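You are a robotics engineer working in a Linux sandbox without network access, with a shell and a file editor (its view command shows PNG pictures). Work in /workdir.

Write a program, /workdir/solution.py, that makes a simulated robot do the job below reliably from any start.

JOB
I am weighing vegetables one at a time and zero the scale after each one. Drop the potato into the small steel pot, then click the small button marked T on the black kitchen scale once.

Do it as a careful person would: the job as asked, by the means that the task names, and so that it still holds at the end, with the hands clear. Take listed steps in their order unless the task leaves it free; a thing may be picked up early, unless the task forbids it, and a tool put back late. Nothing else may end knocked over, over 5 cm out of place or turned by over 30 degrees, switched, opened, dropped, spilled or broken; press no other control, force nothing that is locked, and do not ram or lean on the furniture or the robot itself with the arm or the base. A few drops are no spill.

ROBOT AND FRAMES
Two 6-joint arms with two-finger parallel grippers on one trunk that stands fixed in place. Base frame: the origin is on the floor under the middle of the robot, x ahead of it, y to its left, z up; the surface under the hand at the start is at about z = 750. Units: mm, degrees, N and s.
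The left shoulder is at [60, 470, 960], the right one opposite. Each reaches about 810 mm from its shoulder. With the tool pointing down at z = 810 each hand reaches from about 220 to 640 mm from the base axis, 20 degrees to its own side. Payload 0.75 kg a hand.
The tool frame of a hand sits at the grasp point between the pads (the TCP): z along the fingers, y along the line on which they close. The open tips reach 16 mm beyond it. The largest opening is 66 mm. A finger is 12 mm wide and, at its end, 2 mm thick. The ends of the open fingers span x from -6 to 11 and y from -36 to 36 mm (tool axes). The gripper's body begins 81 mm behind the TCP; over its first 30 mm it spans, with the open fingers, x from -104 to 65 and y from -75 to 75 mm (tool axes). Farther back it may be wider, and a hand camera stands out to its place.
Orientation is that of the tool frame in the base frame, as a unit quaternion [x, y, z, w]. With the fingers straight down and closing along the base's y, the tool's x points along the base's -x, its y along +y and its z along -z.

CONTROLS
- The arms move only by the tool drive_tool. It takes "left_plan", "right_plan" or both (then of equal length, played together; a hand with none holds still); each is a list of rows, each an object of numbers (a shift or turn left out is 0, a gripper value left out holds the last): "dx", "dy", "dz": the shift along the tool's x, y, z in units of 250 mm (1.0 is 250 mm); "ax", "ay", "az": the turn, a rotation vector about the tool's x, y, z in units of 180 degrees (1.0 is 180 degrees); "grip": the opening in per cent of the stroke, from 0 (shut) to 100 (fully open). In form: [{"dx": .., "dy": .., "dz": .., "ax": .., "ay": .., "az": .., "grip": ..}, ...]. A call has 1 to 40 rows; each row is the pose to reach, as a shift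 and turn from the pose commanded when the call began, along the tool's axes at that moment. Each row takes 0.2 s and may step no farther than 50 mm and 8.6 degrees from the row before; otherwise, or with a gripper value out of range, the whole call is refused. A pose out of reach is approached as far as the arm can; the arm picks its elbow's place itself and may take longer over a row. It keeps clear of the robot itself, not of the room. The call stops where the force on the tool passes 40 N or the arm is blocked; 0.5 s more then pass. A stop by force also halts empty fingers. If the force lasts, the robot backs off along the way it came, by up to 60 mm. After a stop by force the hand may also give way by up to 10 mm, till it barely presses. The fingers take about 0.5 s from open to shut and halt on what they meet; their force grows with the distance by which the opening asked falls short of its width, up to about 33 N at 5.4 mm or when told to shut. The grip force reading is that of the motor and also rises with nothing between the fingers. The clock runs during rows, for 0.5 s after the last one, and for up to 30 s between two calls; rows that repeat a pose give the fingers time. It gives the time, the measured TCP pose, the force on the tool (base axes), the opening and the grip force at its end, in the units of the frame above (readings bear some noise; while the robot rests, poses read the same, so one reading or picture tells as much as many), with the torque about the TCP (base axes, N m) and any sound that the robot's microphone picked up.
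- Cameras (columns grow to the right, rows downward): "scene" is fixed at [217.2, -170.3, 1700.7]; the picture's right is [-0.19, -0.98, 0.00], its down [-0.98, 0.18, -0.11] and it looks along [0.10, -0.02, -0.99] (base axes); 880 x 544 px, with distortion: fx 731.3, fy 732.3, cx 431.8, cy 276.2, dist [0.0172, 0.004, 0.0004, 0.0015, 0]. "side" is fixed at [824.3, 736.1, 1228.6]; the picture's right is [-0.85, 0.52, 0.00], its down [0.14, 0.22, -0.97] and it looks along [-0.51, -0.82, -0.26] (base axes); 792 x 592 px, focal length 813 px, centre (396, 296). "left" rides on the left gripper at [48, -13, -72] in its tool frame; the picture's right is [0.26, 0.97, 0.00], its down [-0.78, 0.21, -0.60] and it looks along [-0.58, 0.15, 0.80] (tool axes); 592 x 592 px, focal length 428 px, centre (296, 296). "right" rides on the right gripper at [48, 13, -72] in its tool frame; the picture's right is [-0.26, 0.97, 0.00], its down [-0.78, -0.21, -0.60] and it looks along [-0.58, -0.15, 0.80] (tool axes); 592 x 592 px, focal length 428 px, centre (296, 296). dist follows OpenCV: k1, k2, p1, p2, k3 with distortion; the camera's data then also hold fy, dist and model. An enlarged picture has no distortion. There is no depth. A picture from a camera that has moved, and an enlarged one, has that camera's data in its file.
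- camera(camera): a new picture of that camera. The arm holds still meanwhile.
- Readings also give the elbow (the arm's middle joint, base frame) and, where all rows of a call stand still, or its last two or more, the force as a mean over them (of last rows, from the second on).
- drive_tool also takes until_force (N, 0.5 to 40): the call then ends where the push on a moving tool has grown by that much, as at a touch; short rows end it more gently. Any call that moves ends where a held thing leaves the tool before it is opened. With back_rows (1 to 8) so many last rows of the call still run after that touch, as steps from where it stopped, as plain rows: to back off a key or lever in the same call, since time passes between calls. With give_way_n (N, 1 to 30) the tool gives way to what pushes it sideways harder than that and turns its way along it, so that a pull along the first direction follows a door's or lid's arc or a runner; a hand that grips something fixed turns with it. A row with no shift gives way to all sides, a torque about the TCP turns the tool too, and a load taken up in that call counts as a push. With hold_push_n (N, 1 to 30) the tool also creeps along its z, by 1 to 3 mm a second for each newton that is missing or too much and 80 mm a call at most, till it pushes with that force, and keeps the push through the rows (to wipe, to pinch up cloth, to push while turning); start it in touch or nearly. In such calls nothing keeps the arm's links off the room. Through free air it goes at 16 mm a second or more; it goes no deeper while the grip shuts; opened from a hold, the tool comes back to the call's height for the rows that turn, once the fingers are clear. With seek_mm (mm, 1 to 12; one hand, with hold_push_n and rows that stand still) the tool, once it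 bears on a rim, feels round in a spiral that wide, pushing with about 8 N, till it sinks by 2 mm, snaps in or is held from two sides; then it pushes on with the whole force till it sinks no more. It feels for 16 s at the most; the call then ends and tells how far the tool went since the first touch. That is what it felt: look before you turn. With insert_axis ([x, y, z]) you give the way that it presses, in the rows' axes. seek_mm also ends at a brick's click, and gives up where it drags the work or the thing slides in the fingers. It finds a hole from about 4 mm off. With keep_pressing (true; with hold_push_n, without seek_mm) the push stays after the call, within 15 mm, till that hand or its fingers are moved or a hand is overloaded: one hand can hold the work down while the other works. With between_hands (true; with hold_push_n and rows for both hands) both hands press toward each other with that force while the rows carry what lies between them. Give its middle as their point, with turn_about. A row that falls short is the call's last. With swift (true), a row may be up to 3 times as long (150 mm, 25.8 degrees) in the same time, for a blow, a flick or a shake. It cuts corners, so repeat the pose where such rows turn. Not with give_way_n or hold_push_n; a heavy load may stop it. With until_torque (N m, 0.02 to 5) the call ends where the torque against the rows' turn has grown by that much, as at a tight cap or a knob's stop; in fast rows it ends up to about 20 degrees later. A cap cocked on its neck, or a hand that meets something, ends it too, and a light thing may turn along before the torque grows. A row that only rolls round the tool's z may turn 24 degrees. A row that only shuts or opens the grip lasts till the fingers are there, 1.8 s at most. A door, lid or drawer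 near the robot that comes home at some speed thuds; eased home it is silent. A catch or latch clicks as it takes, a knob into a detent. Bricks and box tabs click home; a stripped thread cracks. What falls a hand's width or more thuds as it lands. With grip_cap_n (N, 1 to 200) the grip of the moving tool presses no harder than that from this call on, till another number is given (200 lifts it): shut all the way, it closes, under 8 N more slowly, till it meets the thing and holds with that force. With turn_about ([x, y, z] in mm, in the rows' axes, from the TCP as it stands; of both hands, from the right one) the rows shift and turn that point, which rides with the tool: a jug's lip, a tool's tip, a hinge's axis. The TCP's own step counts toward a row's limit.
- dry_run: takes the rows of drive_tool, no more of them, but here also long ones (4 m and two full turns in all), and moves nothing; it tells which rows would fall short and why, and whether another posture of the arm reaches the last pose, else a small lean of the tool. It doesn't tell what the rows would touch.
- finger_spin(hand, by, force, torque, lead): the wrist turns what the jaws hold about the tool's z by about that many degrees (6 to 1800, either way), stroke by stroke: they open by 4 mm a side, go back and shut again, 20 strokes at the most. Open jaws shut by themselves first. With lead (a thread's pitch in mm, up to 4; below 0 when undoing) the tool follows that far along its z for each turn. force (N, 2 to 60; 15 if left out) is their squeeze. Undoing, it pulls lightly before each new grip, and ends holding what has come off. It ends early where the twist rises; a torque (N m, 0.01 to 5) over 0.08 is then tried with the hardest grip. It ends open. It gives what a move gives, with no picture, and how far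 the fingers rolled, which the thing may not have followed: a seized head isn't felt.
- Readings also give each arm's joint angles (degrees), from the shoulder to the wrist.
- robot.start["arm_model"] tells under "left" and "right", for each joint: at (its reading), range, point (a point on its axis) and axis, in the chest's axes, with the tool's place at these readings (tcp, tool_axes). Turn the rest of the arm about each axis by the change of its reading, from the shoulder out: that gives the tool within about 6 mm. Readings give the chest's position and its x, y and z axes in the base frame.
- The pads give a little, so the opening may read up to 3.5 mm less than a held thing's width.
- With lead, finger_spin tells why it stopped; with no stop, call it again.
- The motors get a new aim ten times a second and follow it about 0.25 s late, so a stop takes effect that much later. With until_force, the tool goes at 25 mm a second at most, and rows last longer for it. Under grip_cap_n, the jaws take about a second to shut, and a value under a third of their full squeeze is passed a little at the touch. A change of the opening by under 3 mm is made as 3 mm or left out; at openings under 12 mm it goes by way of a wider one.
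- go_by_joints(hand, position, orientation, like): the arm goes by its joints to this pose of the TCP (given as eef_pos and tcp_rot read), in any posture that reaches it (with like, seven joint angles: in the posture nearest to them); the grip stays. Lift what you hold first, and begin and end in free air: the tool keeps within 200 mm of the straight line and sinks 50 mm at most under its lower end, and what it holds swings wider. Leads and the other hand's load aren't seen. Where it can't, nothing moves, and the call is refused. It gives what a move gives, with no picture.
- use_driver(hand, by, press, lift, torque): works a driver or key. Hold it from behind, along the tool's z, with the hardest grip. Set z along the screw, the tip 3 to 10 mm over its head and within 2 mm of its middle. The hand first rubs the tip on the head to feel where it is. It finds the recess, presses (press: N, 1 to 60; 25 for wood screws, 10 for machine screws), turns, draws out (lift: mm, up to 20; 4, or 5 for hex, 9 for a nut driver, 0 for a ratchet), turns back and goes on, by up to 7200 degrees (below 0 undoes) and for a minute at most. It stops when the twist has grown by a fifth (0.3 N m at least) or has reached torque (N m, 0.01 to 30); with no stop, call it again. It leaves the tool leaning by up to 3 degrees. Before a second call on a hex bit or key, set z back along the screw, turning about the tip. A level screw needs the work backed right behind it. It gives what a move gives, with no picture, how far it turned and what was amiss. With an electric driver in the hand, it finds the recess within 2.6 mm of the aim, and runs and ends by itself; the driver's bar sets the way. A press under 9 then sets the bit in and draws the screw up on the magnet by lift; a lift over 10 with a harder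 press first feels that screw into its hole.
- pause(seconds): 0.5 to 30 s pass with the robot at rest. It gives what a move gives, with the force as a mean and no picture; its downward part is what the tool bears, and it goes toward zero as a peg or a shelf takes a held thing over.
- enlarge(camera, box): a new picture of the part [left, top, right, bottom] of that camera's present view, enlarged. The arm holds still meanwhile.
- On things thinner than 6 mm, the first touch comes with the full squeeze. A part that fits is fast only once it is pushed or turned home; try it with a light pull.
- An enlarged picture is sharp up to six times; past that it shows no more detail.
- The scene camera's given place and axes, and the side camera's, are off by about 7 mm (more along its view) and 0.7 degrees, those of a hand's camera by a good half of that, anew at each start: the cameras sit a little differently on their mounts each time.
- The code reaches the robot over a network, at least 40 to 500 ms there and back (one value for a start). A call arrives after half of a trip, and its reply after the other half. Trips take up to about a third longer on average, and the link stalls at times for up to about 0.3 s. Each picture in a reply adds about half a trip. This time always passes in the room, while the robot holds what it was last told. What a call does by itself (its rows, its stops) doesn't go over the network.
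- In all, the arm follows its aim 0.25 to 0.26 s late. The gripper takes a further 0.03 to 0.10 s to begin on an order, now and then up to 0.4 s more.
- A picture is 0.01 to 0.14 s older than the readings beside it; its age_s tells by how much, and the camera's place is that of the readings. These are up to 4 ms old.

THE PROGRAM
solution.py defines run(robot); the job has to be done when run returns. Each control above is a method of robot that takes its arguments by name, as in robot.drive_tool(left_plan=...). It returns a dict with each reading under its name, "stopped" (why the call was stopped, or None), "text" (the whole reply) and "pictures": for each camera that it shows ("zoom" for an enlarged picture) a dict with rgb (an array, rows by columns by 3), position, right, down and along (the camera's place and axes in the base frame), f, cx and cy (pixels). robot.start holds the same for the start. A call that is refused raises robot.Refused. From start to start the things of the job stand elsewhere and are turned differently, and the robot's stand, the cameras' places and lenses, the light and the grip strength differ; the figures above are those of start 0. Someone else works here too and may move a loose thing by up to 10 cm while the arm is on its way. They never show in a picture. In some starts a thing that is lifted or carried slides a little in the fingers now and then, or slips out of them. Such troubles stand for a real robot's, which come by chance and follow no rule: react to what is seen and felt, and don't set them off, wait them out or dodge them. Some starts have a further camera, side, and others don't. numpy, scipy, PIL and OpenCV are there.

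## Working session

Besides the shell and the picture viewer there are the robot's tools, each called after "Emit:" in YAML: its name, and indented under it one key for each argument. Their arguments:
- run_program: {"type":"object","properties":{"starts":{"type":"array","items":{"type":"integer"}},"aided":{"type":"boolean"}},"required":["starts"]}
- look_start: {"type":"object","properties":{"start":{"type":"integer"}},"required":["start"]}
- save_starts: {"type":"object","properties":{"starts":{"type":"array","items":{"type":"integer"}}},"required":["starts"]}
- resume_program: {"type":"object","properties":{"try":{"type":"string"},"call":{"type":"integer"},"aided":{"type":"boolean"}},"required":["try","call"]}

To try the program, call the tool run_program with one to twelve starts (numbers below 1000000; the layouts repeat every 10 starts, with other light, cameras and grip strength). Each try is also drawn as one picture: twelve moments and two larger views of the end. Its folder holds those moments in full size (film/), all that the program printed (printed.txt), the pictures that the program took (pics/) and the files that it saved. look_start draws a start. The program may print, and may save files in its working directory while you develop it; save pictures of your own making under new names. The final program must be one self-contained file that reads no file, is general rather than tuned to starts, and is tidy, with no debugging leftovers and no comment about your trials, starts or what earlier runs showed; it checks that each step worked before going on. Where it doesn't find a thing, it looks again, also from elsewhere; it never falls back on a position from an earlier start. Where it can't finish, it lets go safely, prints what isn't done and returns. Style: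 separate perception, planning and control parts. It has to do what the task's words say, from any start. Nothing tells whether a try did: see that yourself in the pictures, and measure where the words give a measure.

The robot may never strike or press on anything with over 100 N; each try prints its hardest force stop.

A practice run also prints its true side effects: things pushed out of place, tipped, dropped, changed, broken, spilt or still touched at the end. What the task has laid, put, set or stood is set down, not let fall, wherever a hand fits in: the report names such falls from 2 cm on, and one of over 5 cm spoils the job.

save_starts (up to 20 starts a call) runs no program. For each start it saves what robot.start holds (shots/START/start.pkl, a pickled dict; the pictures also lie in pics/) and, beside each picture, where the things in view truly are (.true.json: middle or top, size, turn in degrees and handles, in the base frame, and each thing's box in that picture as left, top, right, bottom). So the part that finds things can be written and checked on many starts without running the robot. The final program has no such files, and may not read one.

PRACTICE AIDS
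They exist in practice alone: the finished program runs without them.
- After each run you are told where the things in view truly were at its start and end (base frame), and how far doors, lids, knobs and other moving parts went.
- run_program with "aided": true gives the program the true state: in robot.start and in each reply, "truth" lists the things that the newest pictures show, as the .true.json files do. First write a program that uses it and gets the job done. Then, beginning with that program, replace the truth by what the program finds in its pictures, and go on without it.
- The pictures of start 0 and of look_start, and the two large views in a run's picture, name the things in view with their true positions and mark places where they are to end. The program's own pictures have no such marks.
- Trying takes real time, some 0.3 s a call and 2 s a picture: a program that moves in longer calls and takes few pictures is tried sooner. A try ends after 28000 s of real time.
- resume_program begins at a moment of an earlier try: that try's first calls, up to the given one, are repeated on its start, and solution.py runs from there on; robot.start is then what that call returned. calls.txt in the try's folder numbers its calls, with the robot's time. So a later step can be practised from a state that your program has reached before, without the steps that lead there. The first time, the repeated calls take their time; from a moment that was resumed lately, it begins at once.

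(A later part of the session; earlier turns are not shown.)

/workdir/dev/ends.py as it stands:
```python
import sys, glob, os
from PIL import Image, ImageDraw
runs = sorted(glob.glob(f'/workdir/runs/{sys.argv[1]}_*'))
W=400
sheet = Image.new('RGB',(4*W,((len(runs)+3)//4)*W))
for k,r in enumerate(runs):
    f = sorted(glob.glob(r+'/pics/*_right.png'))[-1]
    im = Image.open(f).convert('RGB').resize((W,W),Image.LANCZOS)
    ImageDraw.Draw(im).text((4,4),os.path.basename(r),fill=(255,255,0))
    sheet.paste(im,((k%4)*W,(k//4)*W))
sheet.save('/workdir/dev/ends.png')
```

Emit:
run_program:
  starts: [100,101,102,103,104,105,106,107,108,109,115,117]
  aided: false

```text
start 100: the program ran to its end; ended at 84 s after 43 calls; force stops 0; side effects: none; picture: runs/025_start100/film.png
truly, at the start (base frame, mm): potato middle [404.0, -23.0, 772.0], turned -170.0 degrees; small steel pot middle [438.0, -160.0, 808.0], turned -90.0 degrees; kitchen scale tare button middle [334.0, -215.0, 769.0], slid to -0.0 (shut 0.0, open 2.0); spice mill crank middle [566.0, -200.0, 909.0], turned to 0.0 degrees (shut 0.0, open 360.0); kitchen scale middle [420.0, -160.0, 759.0], turned -90.0 degrees; box spice mill middle [630.0, -200.0, 816.0], turned 180.0 degrees; spice mill drawer middle [630.0, -178.0, 774.0], slid to 0.0 (shut 0.0, open 70.0)
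truly, at the end (base frame, mm): potato middle [432.0, -154.0, 794.0], turned -153.0 degrees; small steel pot middle [438.0, -160.0, 808.0], turned -90.0 degrees; kitchen scale tare button middle [334.0, -215.0, 769.0], slid to -0.0 (shut 0.0, open 2.0); spice mill crank middle [566.0, -200.0, 909.0], turned to 0.0 degrees (shut 0.0, open 360.0); steel plate middle [530.0, -440.0, 762.0], turned 102.0 degrees; kitchen scale middle [420.0, -160.0, 759.0], turned -90.0 degrees; steel bowl middle [580.0, -490.0, 773.0], turned 157.0 degrees; box spice mill middle [630.0, -200.0, 816.0], turned 180.0 degrees
truly, parts that move: kitchen scale tare button slides from 0 (shut) to 2 (open) mm: -0 at the start, -0 to -0 on the way, -0 at the end; spice mill crank turns from 0 (shut) to 360 (open) degrees: 0 at the start, 0 to 0 on the way, 0 at the end; spice mill drawer slides from 0 (shut) to 70 (open) mm: 0 at the start, 0 to 0 on the way, 0 at the end
Done: the potato is in the pot and the T button was clicked once.

start 101: the program ran to its end; ended at 90 s after 50 calls; force stops 0; side effects: none; picture: runs/025_start101/film.png
truly, at the start (base frame, mm): potato middle [278.0, 43.0, 772.0], turned 5.0 degrees; small steel pot middle [388.0, -110.0, 808.0], turned -90.0 degrees; kitchen scale tare button middle [284.0, -165.0, 769.0], slid to -0.0 (shut 0.0, open 2.0); spice mill crank middle [516.0, -150.0, 909.0], turned to 0.0 degrees (shut 0.0, open 360.0); steel plate middle [480.0, -390.0, 762.0], turned 102.0 degrees; steel bowl middle [530.0, -440.0, 773.0], turned 157.0 degrees; box spice mill middle [580.0, -150.0, 816.0], turned 180.0 degrees; kitchen scale middle [370.0, -110.0, 759.0], turned -90.0 degrees; spice mill drawer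 middle [580.0, -128.0, 774.0], slid to 0.0 (shut 0.0, open 70.0); jar lid middle [740.0, -210.0, 811.0], turned -99.0 degrees; plastic jar middle [740.0, -210.0, 783.0], turned -99.0 degrees; steel tumbler middle [800.0, -450.0, 800.0], turned -90.0 degrees
truly, at the end (base frame, mm): potato middle [387.0, -109.0, 794.0], turned 23.0 degrees; small steel pot middle [388.0, -110.0, 808.0], turned -90.0 degrees; kitchen scale tare button middle [284.0, -165.0, 769.0], slid to -0.0 (shut 0.0, open 2.0); spice mill crank middle [516.0, -150.0, 909.0], turned to 0.0 degrees (shut 0.0, open 360.0); steel plate middle [480.0, -390.0, 762.0], turned 102.0 degrees; steel bowl middle [530.0, -440.0, 773.0], turned 157.0 degrees; kitchen scale middle [370.0, -110.0, 759.0], turned -90.0 degrees; box spice mill middle [580.0, -150.0, 816.0], turned 180.0 degrees; spice mill drawer middle [580.0, -128.0, 774.0], slid to 0.0 (shut 0.0, open 70.0)
truly, parts that move: kitchen scale tare button slides from 0 (shut) to 2 (open) mm: -0 at the start, -0 to -0 on the way, -0 at the end; spice mill crank turns from 0 (shut) to 360 (open) degrees: 0 at the start, 0 to 0 on the way, 0 at the end; spice mill drawer slides from 0 (shut) to 70 (open) mm: 0 at the start, 0 to 0 on the way, 0 at the end
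Looking again: the potato is off its expected place.
Done: the potato is in the pot and the T button was clicked once.

start 102: the program ran to its end; ended at 153 s after 87 calls; force stops 0; side effects: none; picture: runs/025_start102/film.png
truly, at the start (base frame, mm): potato middle [467.0, 41.0, 772.0], turned 88.0 degrees; small steel pot middle [388.0, -110.0, 808.0], turned -90.0 degrees; kitchen scale tare button middle [284.0, -165.0, 769.0], slid to -0.0 (shut 0.0, open 2.0); spice mill crank middle [516.0, -150.0, 909.0], turned to 0.0 degrees (shut 0.0, open 360.0); kitchen scale middle [370.0, -110.0, 759.0], turned -90.0 degrees; box spice mill middle [580.0, -150.0, 816.0], turned 180.0 degrees; spice mill drawer middle [580.0, -128.0, 774.0], slid to 0.0 (shut 0.0, open 70.0); steel plate middle [480.0, -390.0, 762.0], turned 102.0 degrees; steel bowl middle [530.0, -440.0, 773.0], turned 157.0 degrees; jar lid middle [740.0, -210.0, 811.0], turned -99.0 degrees
truly, at the end (base frame, mm): potato middle [393.0, -111.0, 794.0], turned 90.0 degrees; small steel pot middle [388.0, -110.0, 808.0], turned -90.0 degrees; kitchen scale tare button middle [284.0, -165.0, 769.0], slid to -0.0 (shut 0.0, open 2.0); steel plate middle [480.0, -390.0, 762.0], turned 102.0 degrees; spice mill crank middle [516.0, -150.0, 909.0], turned to 0.0 degrees (shut 0.0, open 360.0); steel bowl middle [530.0, -440.0, 773.0], turned 157.0 degrees; kitchen scale middle [370.0, -110.0, 759.0], turned -90.0 degrees; box spice mill middle [580.0, -150.0, 816.0], turned 180.0 degrees
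truly, parts that move: kitchen scale tare button slides from 0 (shut) to 2 (open) mm: -0 at the start, -0 to -0 on the way, -0 at the end; spice mill crank turns from 0 (shut) to 360 (open) degrees: 0 at the start, 0 to 0 on the way, 0 at the end; spice mill drawer slides from 0 (shut) to 70 (open) mm: 0 at the start, 0 to 0 on the way, 0 at the end
Looking again: the potato is off its expected place.
Looking again: the potato is off its expected place.
Done: the potato is in the pot and the T button was clicked once.

start 103: the program ran to its end; ended at 69 s after 43 calls; force stops 0; side effects: none; picture: runs/025_start103/film.png
truly, at the start (base frame, mm): potato middle [378.0, 33.0, 772.0], turned 15.0 degrees; small steel pot middle [388.0, -110.0, 808.0], turned -90.0 degrees; kitchen scale tare button middle [284.0, -165.0, 769.0], slid to -0.0 (shut 0.0, open 2.0); spice mill crank middle [516.0, -150.0, 909.0], turned to 0.0 degrees (shut 0.0, open 360.0); kitchen scale middle [370.0, -110.0, 759.0], turned -90.0 degrees; box spice mill middle [580.0, -150.0, 816.0], turned 180.0 degrees; spice mill drawer middle [580.0, -128.0, 774.0], slid to 0.0 (shut 0.0, open 70.0); steel plate middle [480.0, -390.0, 762.0], turned 102.0 degrees; steel bowl middle [530.0, -440.0, 773.0], turned 157.0 degrees
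truly, at the end (base frame, mm): potato middle [398.0, -134.0, 795.0], turned 28.0 degrees; small steel pot middle [388.0, -110.0, 808.0], turned -90.0 degrees; kitchen scale tare button middle [284.0, -165.0, 769.0], slid to -0.0 (shut 0.0, open 2.0); spice mill crank middle [516.0, -150.0, 909.0], turned to 0.0 degrees (shut 0.0, open 360.0); steel plate middle [480.0, -390.0, 762.0], turned 102.0 degrees; steel bowl middle [530.0, -440.0, 773.0], turned 157.0 degrees; kitchen scale middle [370.0, -110.0, 759.0], turned -90.0 degrees; box spice mill middle [580.0, -150.0, 816.0], turned 180.0 degrees; spice mill drawer middle [580.0, -128.0, 774.0], slid to 0.0 (shut 0.0, open 70.0)
truly, parts that move: kitchen scale tare button slides from 0 (shut) to 2 (open) mm: -0 at the start, -0 to -0 on the way, -0 at the end; spice mill crank turns from 0 (shut) to 360 (open) degrees: 0 at the start, 0 to 0 on the way, 0 at the end; spice mill drawer slides from 0 (shut) to 70 (open) mm: 0 at the start, 0 to 0 on the way, 0 at the end
Done: the potato is in the pot and the T button was clicked once.

start 104: the program ran to its end; ended at 82 s after 43 calls; force stops 0; side effects: none; picture: runs/025_start104/film.png
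truly, at the start (base frame, mm): potato middle [369.0, 92.0, 772.0], turned -73.0 degrees; small steel pot middle [438.0, -60.0, 808.0], turned -90.0 degrees; kitchen scale tare button middle [334.0, -115.0, 769.0], slid to -0.0 (shut 0.0, open 2.0); spice mill crank middle [566.0, -100.0, 909.0], turned to 0.0 degrees (shut 0.0, open 360.0); kitchen scale middle [420.0, -60.0, 759.0], turned -90.0 degrees; box spice mill middle [630.0, -100.0, 816.0], turned 180.0 degrees; spice mill drawer middle [630.0, -78.0, 774.0], slid to 0.0 (shut 0.0, open 70.0); steel plate middle [530.0, -340.0, 762.0], turned 102.0 degrees
truly, at the end (base frame, mm): potato middle [455.0, -51.0, 795.0], turned -57.0 degrees; small steel pot middle [438.0, -60.0, 808.0], turned -90.0 degrees; kitchen scale tare button middle [334.0, -115.0, 769.0], slid to -0.0 (shut 0.0, open 2.0); steel plate middle [530.0, -340.0, 762.0], turned 102.0 degrees; steel bowl middle [580.0, -390.0, 773.0], turned 157.0 degrees; spice mill crank middle [566.0, -100.0, 909.0], turned to 0.0 degrees (shut 0.0, open 360.0); kitchen scale middle [420.0, -60.0, 759.0], turned -90.0 degrees
truly, parts that move: kitchen scale tare button slides from 0 (shut) to 2 (open) mm: -0 at the start, -0 to -0 on the way, -0 at the end; spice mill crank turns from 0 (shut) to 360 (open) degrees: 0 at the start, 0 to 0 on the way, 0 at the end; spice mill drawer slides from 0 (shut) to 70 (open) mm: 0 at the start, 0 to 0 on the way, 0 at the end
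Done: the potato is in the pot and the T button was clicked once.

start 105: the program ran to its end; ended at 113 s after 63 calls; force stops 0; side effects: none; picture: runs/025_start105/film.png
truly, at the start (base frame, mm): potato middle [568.0, -3.0, 772.0], turned 173.0 degrees; small steel pot middle [488.0, -160.0, 808.0], turned -90.0 degrees; kitchen scale tare button middle [384.0, -215.0, 769.0], slid to -0.0 (shut 0.0, open 2.0); spice mill crank middle [616.0, -200.0, 909.0], turned to 0.0 degrees (shut 0.0, open 360.0); kitchen scale middle [470.0, -160.0, 759.0], turned -90.0 degrees; steel plate middle [580.0, -440.0, 762.0], turned 102.0 degrees; box spice mill middle [680.0, -200.0, 816.0], turned 180.0 degrees; steel bowl middle [630.0, -490.0, 773.0], turned 157.0 degrees; spice mill drawer middle [680.0, -178.0, 774.0], slid to 0.0 (shut 0.0, open 70.0)
truly, at the end (base frame, mm): potato middle [466.0, -170.0, 795.0], turned 92.0 degrees; small steel pot middle [488.0, -160.0, 808.0], turned -90.0 degrees; kitchen scale tare button middle [384.0, -215.0, 769.0], slid to -0.0 (shut 0.0, open 2.0); spice mill crank middle [616.0, -200.0, 909.0], turned to 0.0 degrees (shut 0.0, open 360.0); kitchen scale middle [470.0, -160.0, 759.0], turned -90.0 degrees; steel plate middle [580.0, -440.0, 762.0], turned 102.0 degrees; steel bowl middle [630.0, -490.0, 773.0], turned 157.0 degrees
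truly, parts that move: kitchen scale tare button slides from 0 (shut) to 2 (open) mm: -0 at the start, -0 to -0 on the way, -0 at the end; spice mill crank turns from 0 (shut) to 360 (open) degrees: 0 at the start, 0 to 0 on the way, 0 at the end; spice mill drawer slides from 0 (shut) to 70 (open) mm: 0 at the start, 0 to 0 on the way, 0 at the end
Done: the potato is in the pot and the T button was clicked once.

start 106: the program ran to its end; ended at 78 s after 43 calls; force stops 0; side effects: none; picture: runs/025_start106/film.png
truly, at the start (base frame, mm): potato middle [341.0, 42.0, 772.0], turned -93.0 degrees; small steel pot middle [438.0, -110.0, 808.0], turned -90.0 degrees; kitchen scale tare button middle [334.0, -165.0, 769.0], slid to -0.0 (shut 0.0, open 2.0); spice mill crank middle [566.0, -150.0, 909.0], turned to 0.0 degrees (shut 0.0, open 360.0); kitchen scale middle [420.0, -110.0, 759.0], turned -90.0 degrees; box spice mill middle [630.0, -150.0, 816.0], turned 180.0 degrees; steel plate middle [530.0, -390.0, 762.0], turned 102.0 degrees; spice mill drawer middle [630.0, -128.0, 774.0], slid to 0.0 (shut 0.0, open 70.0); steel bowl middle [580.0, -440.0, 773.0], turned 157.0 degrees
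truly, at the end (base frame, mm): potato middle [456.0, -110.0, 795.0], turned -96.0 degrees; small steel pot middle [438.0, -110.0, 808.0], turned -90.0 degrees; kitchen scale tare button middle [334.0, -165.0, 769.0], slid to -0.0 (shut 0.0, open 2.0); steel plate middle [530.0, -390.0, 762.0], turned 102.0 degrees; spice mill crank middle [566.0, -150.0, 909.0], turned to 0.0 degrees (shut 0.0, open 360.0); steel bowl middle [580.0, -440.0, 773.0], turned 157.0 degrees; kitchen scale middle [420.0, -110.0, 759.0], turned -90.0 degrees
truly, parts that move: kitchen scale tare button slides from 0 (shut) to 2 (open) mm: -0 at the start, -0 to -0 on the way, -0 at the end; spice mill crank turns from 0 (shut) to 360 (open) degrees: 0 at the start, 0 to 0 on the way, 0 at the end; spice mill drawer slides from 0 (shut) to 70 (open) mm: 0 at the start, 0 to 0 on the way, 0 at the end
Done: the potato is in the pot and the T button was clicked once.

start 107: the program ran to its end; ended at 126 s after 68 calls; force stops 0; side effects: none; picture: runs/025_start107/film.png
truly, at the start (base frame, mm): potato middle [488.0, 56.0, 772.0], turned 8.0 degrees; small steel pot middle [438.0, -110.0, 808.0], turned -90.0 degrees; kitchen scale tare button middle [334.0, -165.0, 769.0], slid to -0.0 (shut 0.0, open 2.0); spice mill crank middle [566.0, -150.0, 909.0], turned to 0.0 degrees (shut 0.0, open 360.0); kitchen scale middle [420.0, -110.0, 759.0], turned -90.0 degrees; box spice mill middle [630.0, -150.0, 816.0], turned 180.0 degrees
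truly, at the end (base frame, mm): potato middle [444.0, -108.0, 794.0], turned 101.0 degrees; small steel pot middle [438.0, -110.0, 808.0], turned -90.0 degrees; kitchen scale tare button middle [334.0, -165.0, 769.0], slid to -0.0 (shut 0.0, open 2.0); steel plate middle [530.0, -390.0, 762.0], turned 102.0 degrees; spice mill crank middle [566.0, -150.0, 909.0], turned to 0.0 degrees (shut 0.0, open 360.0); steel bowl middle [580.0, -440.0, 773.0], turned 157.0 degrees; kitchen scale middle [420.0, -110.0, 759.0], turned -90.0 degrees
truly, parts that move: kitchen scale tare button slides from 0 (shut) to 2 (open) mm: -0 at the start, -0 to -0 on the way, -0 at the end; spice mill crank turns from 0 (shut) to 360 (open) degrees: 0 at the start, 0 to 0 on the way, 0 at the end; spice mill drawer slides from 0 (shut) to 70 (open) mm: 0 at the start, 0 to 0 on the way, 0 at the end
Done: the potato is in the pot and the T button was clicked once.

start 108: the program ran to its end; ended at 96 s after 48 calls; force stops 0; side effects: none; picture: runs/025_start108/film.png
truly, at the start (base frame, mm): potato middle [433.0, -23.0, 772.0], turned 12.0 degrees; small steel pot middle [438.0, -160.0, 808.0], turned -90.0 degrees; kitchen scale tare button middle [334.0, -215.0, 769.0], slid to -0.0 (shut 0.0, open 2.0); spice mill crank middle [566.0, -200.0, 909.0], turned to 0.0 degrees (shut 0.0, open 360.0); kitchen scale middle [420.0, -160.0, 759.0], turned -90.0 degrees; box spice mill middle [630.0, -200.0, 816.0], turned 180.0 degrees
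truly, at the end (base frame, mm): potato middle [432.0, -179.0, 795.0], turned 14.0 degrees; small steel pot middle [438.0, -160.0, 808.0], turned -90.0 degrees; kitchen scale tare button middle [334.0, -215.0, 769.0], slid to -0.0 (shut 0.0, open 2.0); spice mill crank middle [566.0, -200.0, 909.0], turned to 0.0 degrees (shut 0.0, open 360.0); steel plate middle [530.0, -440.0, 762.0], turned 102.0 degrees; kitchen scale middle [420.0, -160.0, 759.0], turned -90.0 degrees; steel bowl middle [580.0, -490.0, 773.0], turned 157.0 degrees; box spice mill middle [630.0, -200.0, 816.0], turned 180.0 degrees
truly, parts that move: kitchen scale tare button slides from 0 (shut) to 2 (open) mm: -0 at the start, -0 to -0 on the way, -0 at the end; spice mill crank turns from 0 (shut) to 360 (open) degrees: 0 at the start, 0 to 0 on the way, 0 at the end; spice mill drawer slides from 0 (shut) to 70 (open) mm: 0 at the start, 0 to 0 on the way, 0 at the end
Looking again: the potato is off its expected place.
Done: the potato is in the pot and the T button was clicked once.

start 109: the program ran to its end; ended at 94 s after 46 calls; force stops 0; side effects: none; picture: runs/025_start109/film.png
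truly, at the start (base frame, mm): potato middle [298.0, 37.0, 772.0], turned -69.0 degrees; small steel pot middle [438.0, -110.0, 808.0], turned -90.0 degrees; kitchen scale tare button middle [334.0, -165.0, 769.0], slid to -0.0 (shut 0.0, open 2.0); spice mill crank middle [566.0, -150.0, 909.0], turned to 0.0 degrees (shut 0.0, open 360.0); kitchen scale middle [420.0, -110.0, 759.0], turned -90.0 degrees; box spice mill middle [630.0, -150.0, 816.0], turned 180.0 degrees; spice mill drawer middle [630.0, -128.0, 774.0], slid to 0.0 (shut 0.0, open 70.0)
truly, at the end (base frame, mm): potato middle [439.0, -111.0, 794.0], turned -79.0 degrees; small steel pot middle [438.0, -110.0, 808.0], turned -90.0 degrees; kitchen scale tare button middle [334.0, -165.0, 769.0], slid to -0.0 (shut 0.0, open 2.0); steel plate middle [530.0, -390.0, 762.0], turned 102.0 degrees; spice mill crank middle [566.0, -150.0, 909.0], turned to 0.0 degrees (shut 0.0, open 360.0); steel bowl middle [580.0, -440.0, 773.0], turned 157.0 degrees; kitchen scale middle [420.0, -110.0, 759.0], turned -90.0 degrees
truly, parts that move: kitchen scale tare button slides from 0 (shut) to 2 (open) mm: -0 at the start, -0 to -0 on the way, -0 at the end; spice mill crank turns from 0 (shut) to 360 (open) degrees: 0 at the start, 0 to 0 on the way, 0 at the end; spice mill drawer slides from 0 (shut) to 70 (open) mm: 0 at the start, 0 to 0 on the way, 0 at the end
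Looking again: the potato is off its expected place.
Done: the potato is in the pot and the T button was clicked once.

start 115: the program ran to its end; ended at 152 s after 78 calls; force stops 0; side effects: none; picture: runs/025_start115/film.png
truly, at the start (base frame, mm): potato middle [568.0, -3.0, 772.0], turned 173.0 degrees; small steel pot middle [488.0, -160.0, 808.0], turned -90.0 degrees; kitchen scale tare button middle [384.0, -215.0, 769.0], slid to -0.0 (shut 0.0, open 2.0); spice mill crank middle [616.0, -200.0, 909.0], turned to 0.0 degrees (shut 0.0, open 360.0); kitchen scale middle [470.0, -160.0, 759.0], turned -90.0 degrees; box spice mill middle [680.0, -200.0, 816.0], turned 180.0 degrees; steel plate middle [580.0, -440.0, 762.0], turned 102.0 degrees
truly, at the end (base frame, mm): potato middle [469.0, -165.0, 795.0], turned 90.0 degrees; small steel pot middle [488.0, -160.0, 808.0], turned -90.0 degrees; kitchen scale tare button middle [384.0, -215.0, 769.0], slid to -0.0 (shut 0.0, open 2.0); spice mill crank middle [616.0, -200.0, 909.0], turned to 0.0 degrees (shut 0.0, open 360.0); kitchen scale middle [470.0, -160.0, 759.0], turned -90.0 degrees; steel plate middle [580.0, -440.0, 762.0], turned 102.0 degrees; steel bowl middle [630.0, -490.0, 773.0], turned 157.0 degrees
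truly, parts that move: kitchen scale tare button slides from 0 (shut) to 2 (open) mm: -0 at the start, -0 to -0 on the way, -0 at the end; spice mill crank turns from 0 (shut) to 360 (open) degrees: 0 at the start, 0 to 0 on the way, 0 at the end; spice mill drawer slides from 0 (shut) to 70 (open) mm: 0 at the start, 0 to 0 on the way, 0 at the end
Looking again: the potato is off its expected place.
Looking again: the potato is off its expected place.
Done: the potato is in the pot and the T button was clicked once.

start 117: the program ran to its end; ended at 143 s after 72 calls; force stops 0; side effects: none; picture: runs/025_start117/film.png
truly, at the start (base frame, mm): potato middle [488.0, 56.0, 772.0], turned 8.0 degrees; small steel pot middle [438.0, -110.0, 808.0], turned -90.0 degrees; kitchen scale tare button middle [334.0, -165.0, 769.0], slid to -0.0 (shut 0.0, open 2.0); spice mill crank middle [566.0, -150.0, 909.0], turned to 0.0 degrees (shut 0.0, open 360.0); kitchen scale middle [420.0, -110.0, 759.0], turned -90.0 degrees; box spice mill middle [630.0, -150.0, 816.0], turned 180.0 degrees; steel plate middle [530.0, -390.0, 762.0], turned 102.0 degrees; spice mill drawer middle [630.0, -128.0, 774.0], slid to 0.0 (shut 0.0, open 70.0); steel bowl middle [580.0, -440.0, 773.0], turned 157.0 degrees
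truly, at the end (base frame, mm): potato middle [443.0, -116.0, 794.0], turned 13.0 degrees; small steel pot middle [440.0, -112.0, 808.0], turned -91.0 degrees; kitchen scale tare button middle [334.0, -165.0, 769.0], slid to -0.0 (shut 0.0, open 2.0); steel plate middle [530.0, -390.0, 762.0], turned 102.0 degrees; spice mill crank middle [566.0, -150.0, 909.0], turned to 0.0 degrees (shut 0.0, open 360.0); steel bowl middle [580.0, -440.0, 773.0], turned 157.0 degrees; kitchen scale middle [420.0, -110.0, 759.0], turned -90.0 degrees
truly, parts that move: kitchen scale tare button slides from 0 (shut) to 2 (open) mm: -0 at the start, -0 to -0 on the way, -0 at the end; spice mill crank turns from 0 (shut) to 360 (open) degrees: 0 at the start, 0 to 0 on the way, 0 at the end; spice mill drawer slides from 0 (shut) to 70 (open) mm: 0 at the start, 0 to 0 on the way, 0 at the end
Looking again: the potato is off its expected place.
Done: the potato is in the pot and the T button was clicked once.
```

```bash
cd /workdir && python dev/ends.py 025 && cmp solution.py runs/025_start100/solution.py && echo "solution.py is the tried file"; grep -l "Looking again" runs/025_*/printed.txt | wc -l
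```

```text
solution.py is the tried file
6
```

View /workdir/dev/ends.png

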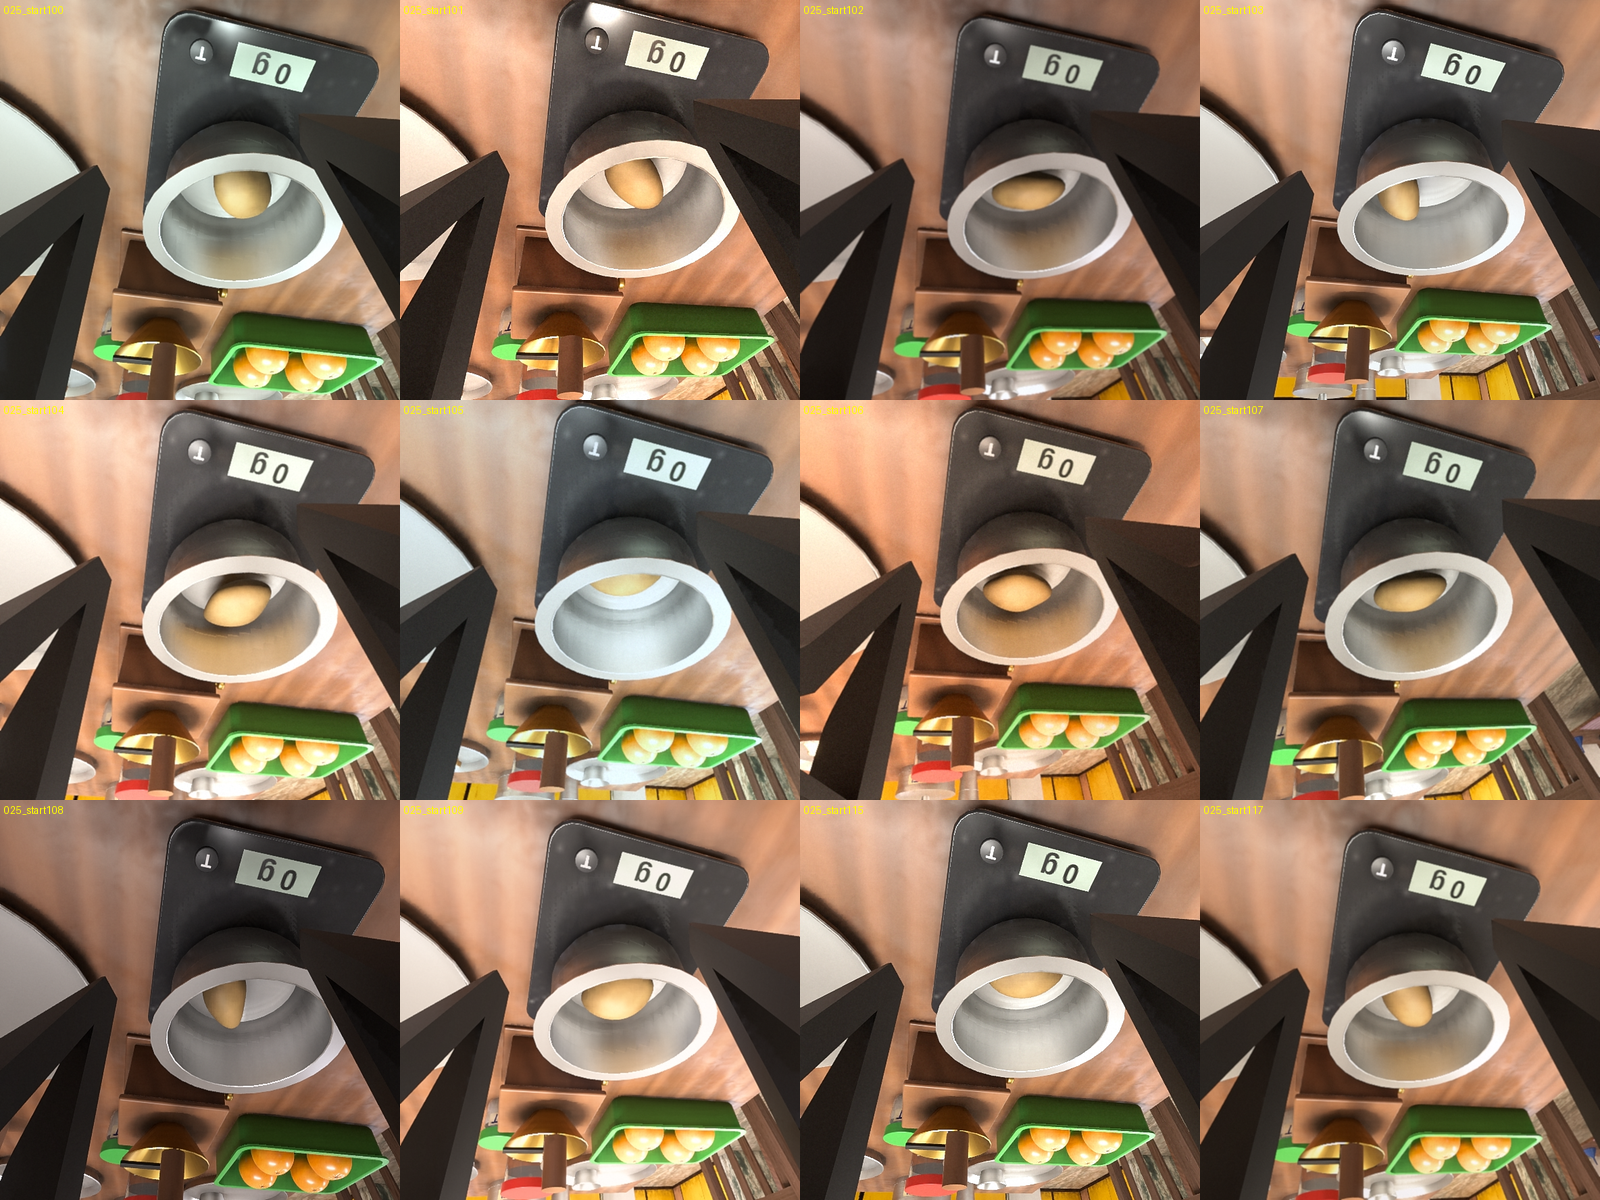

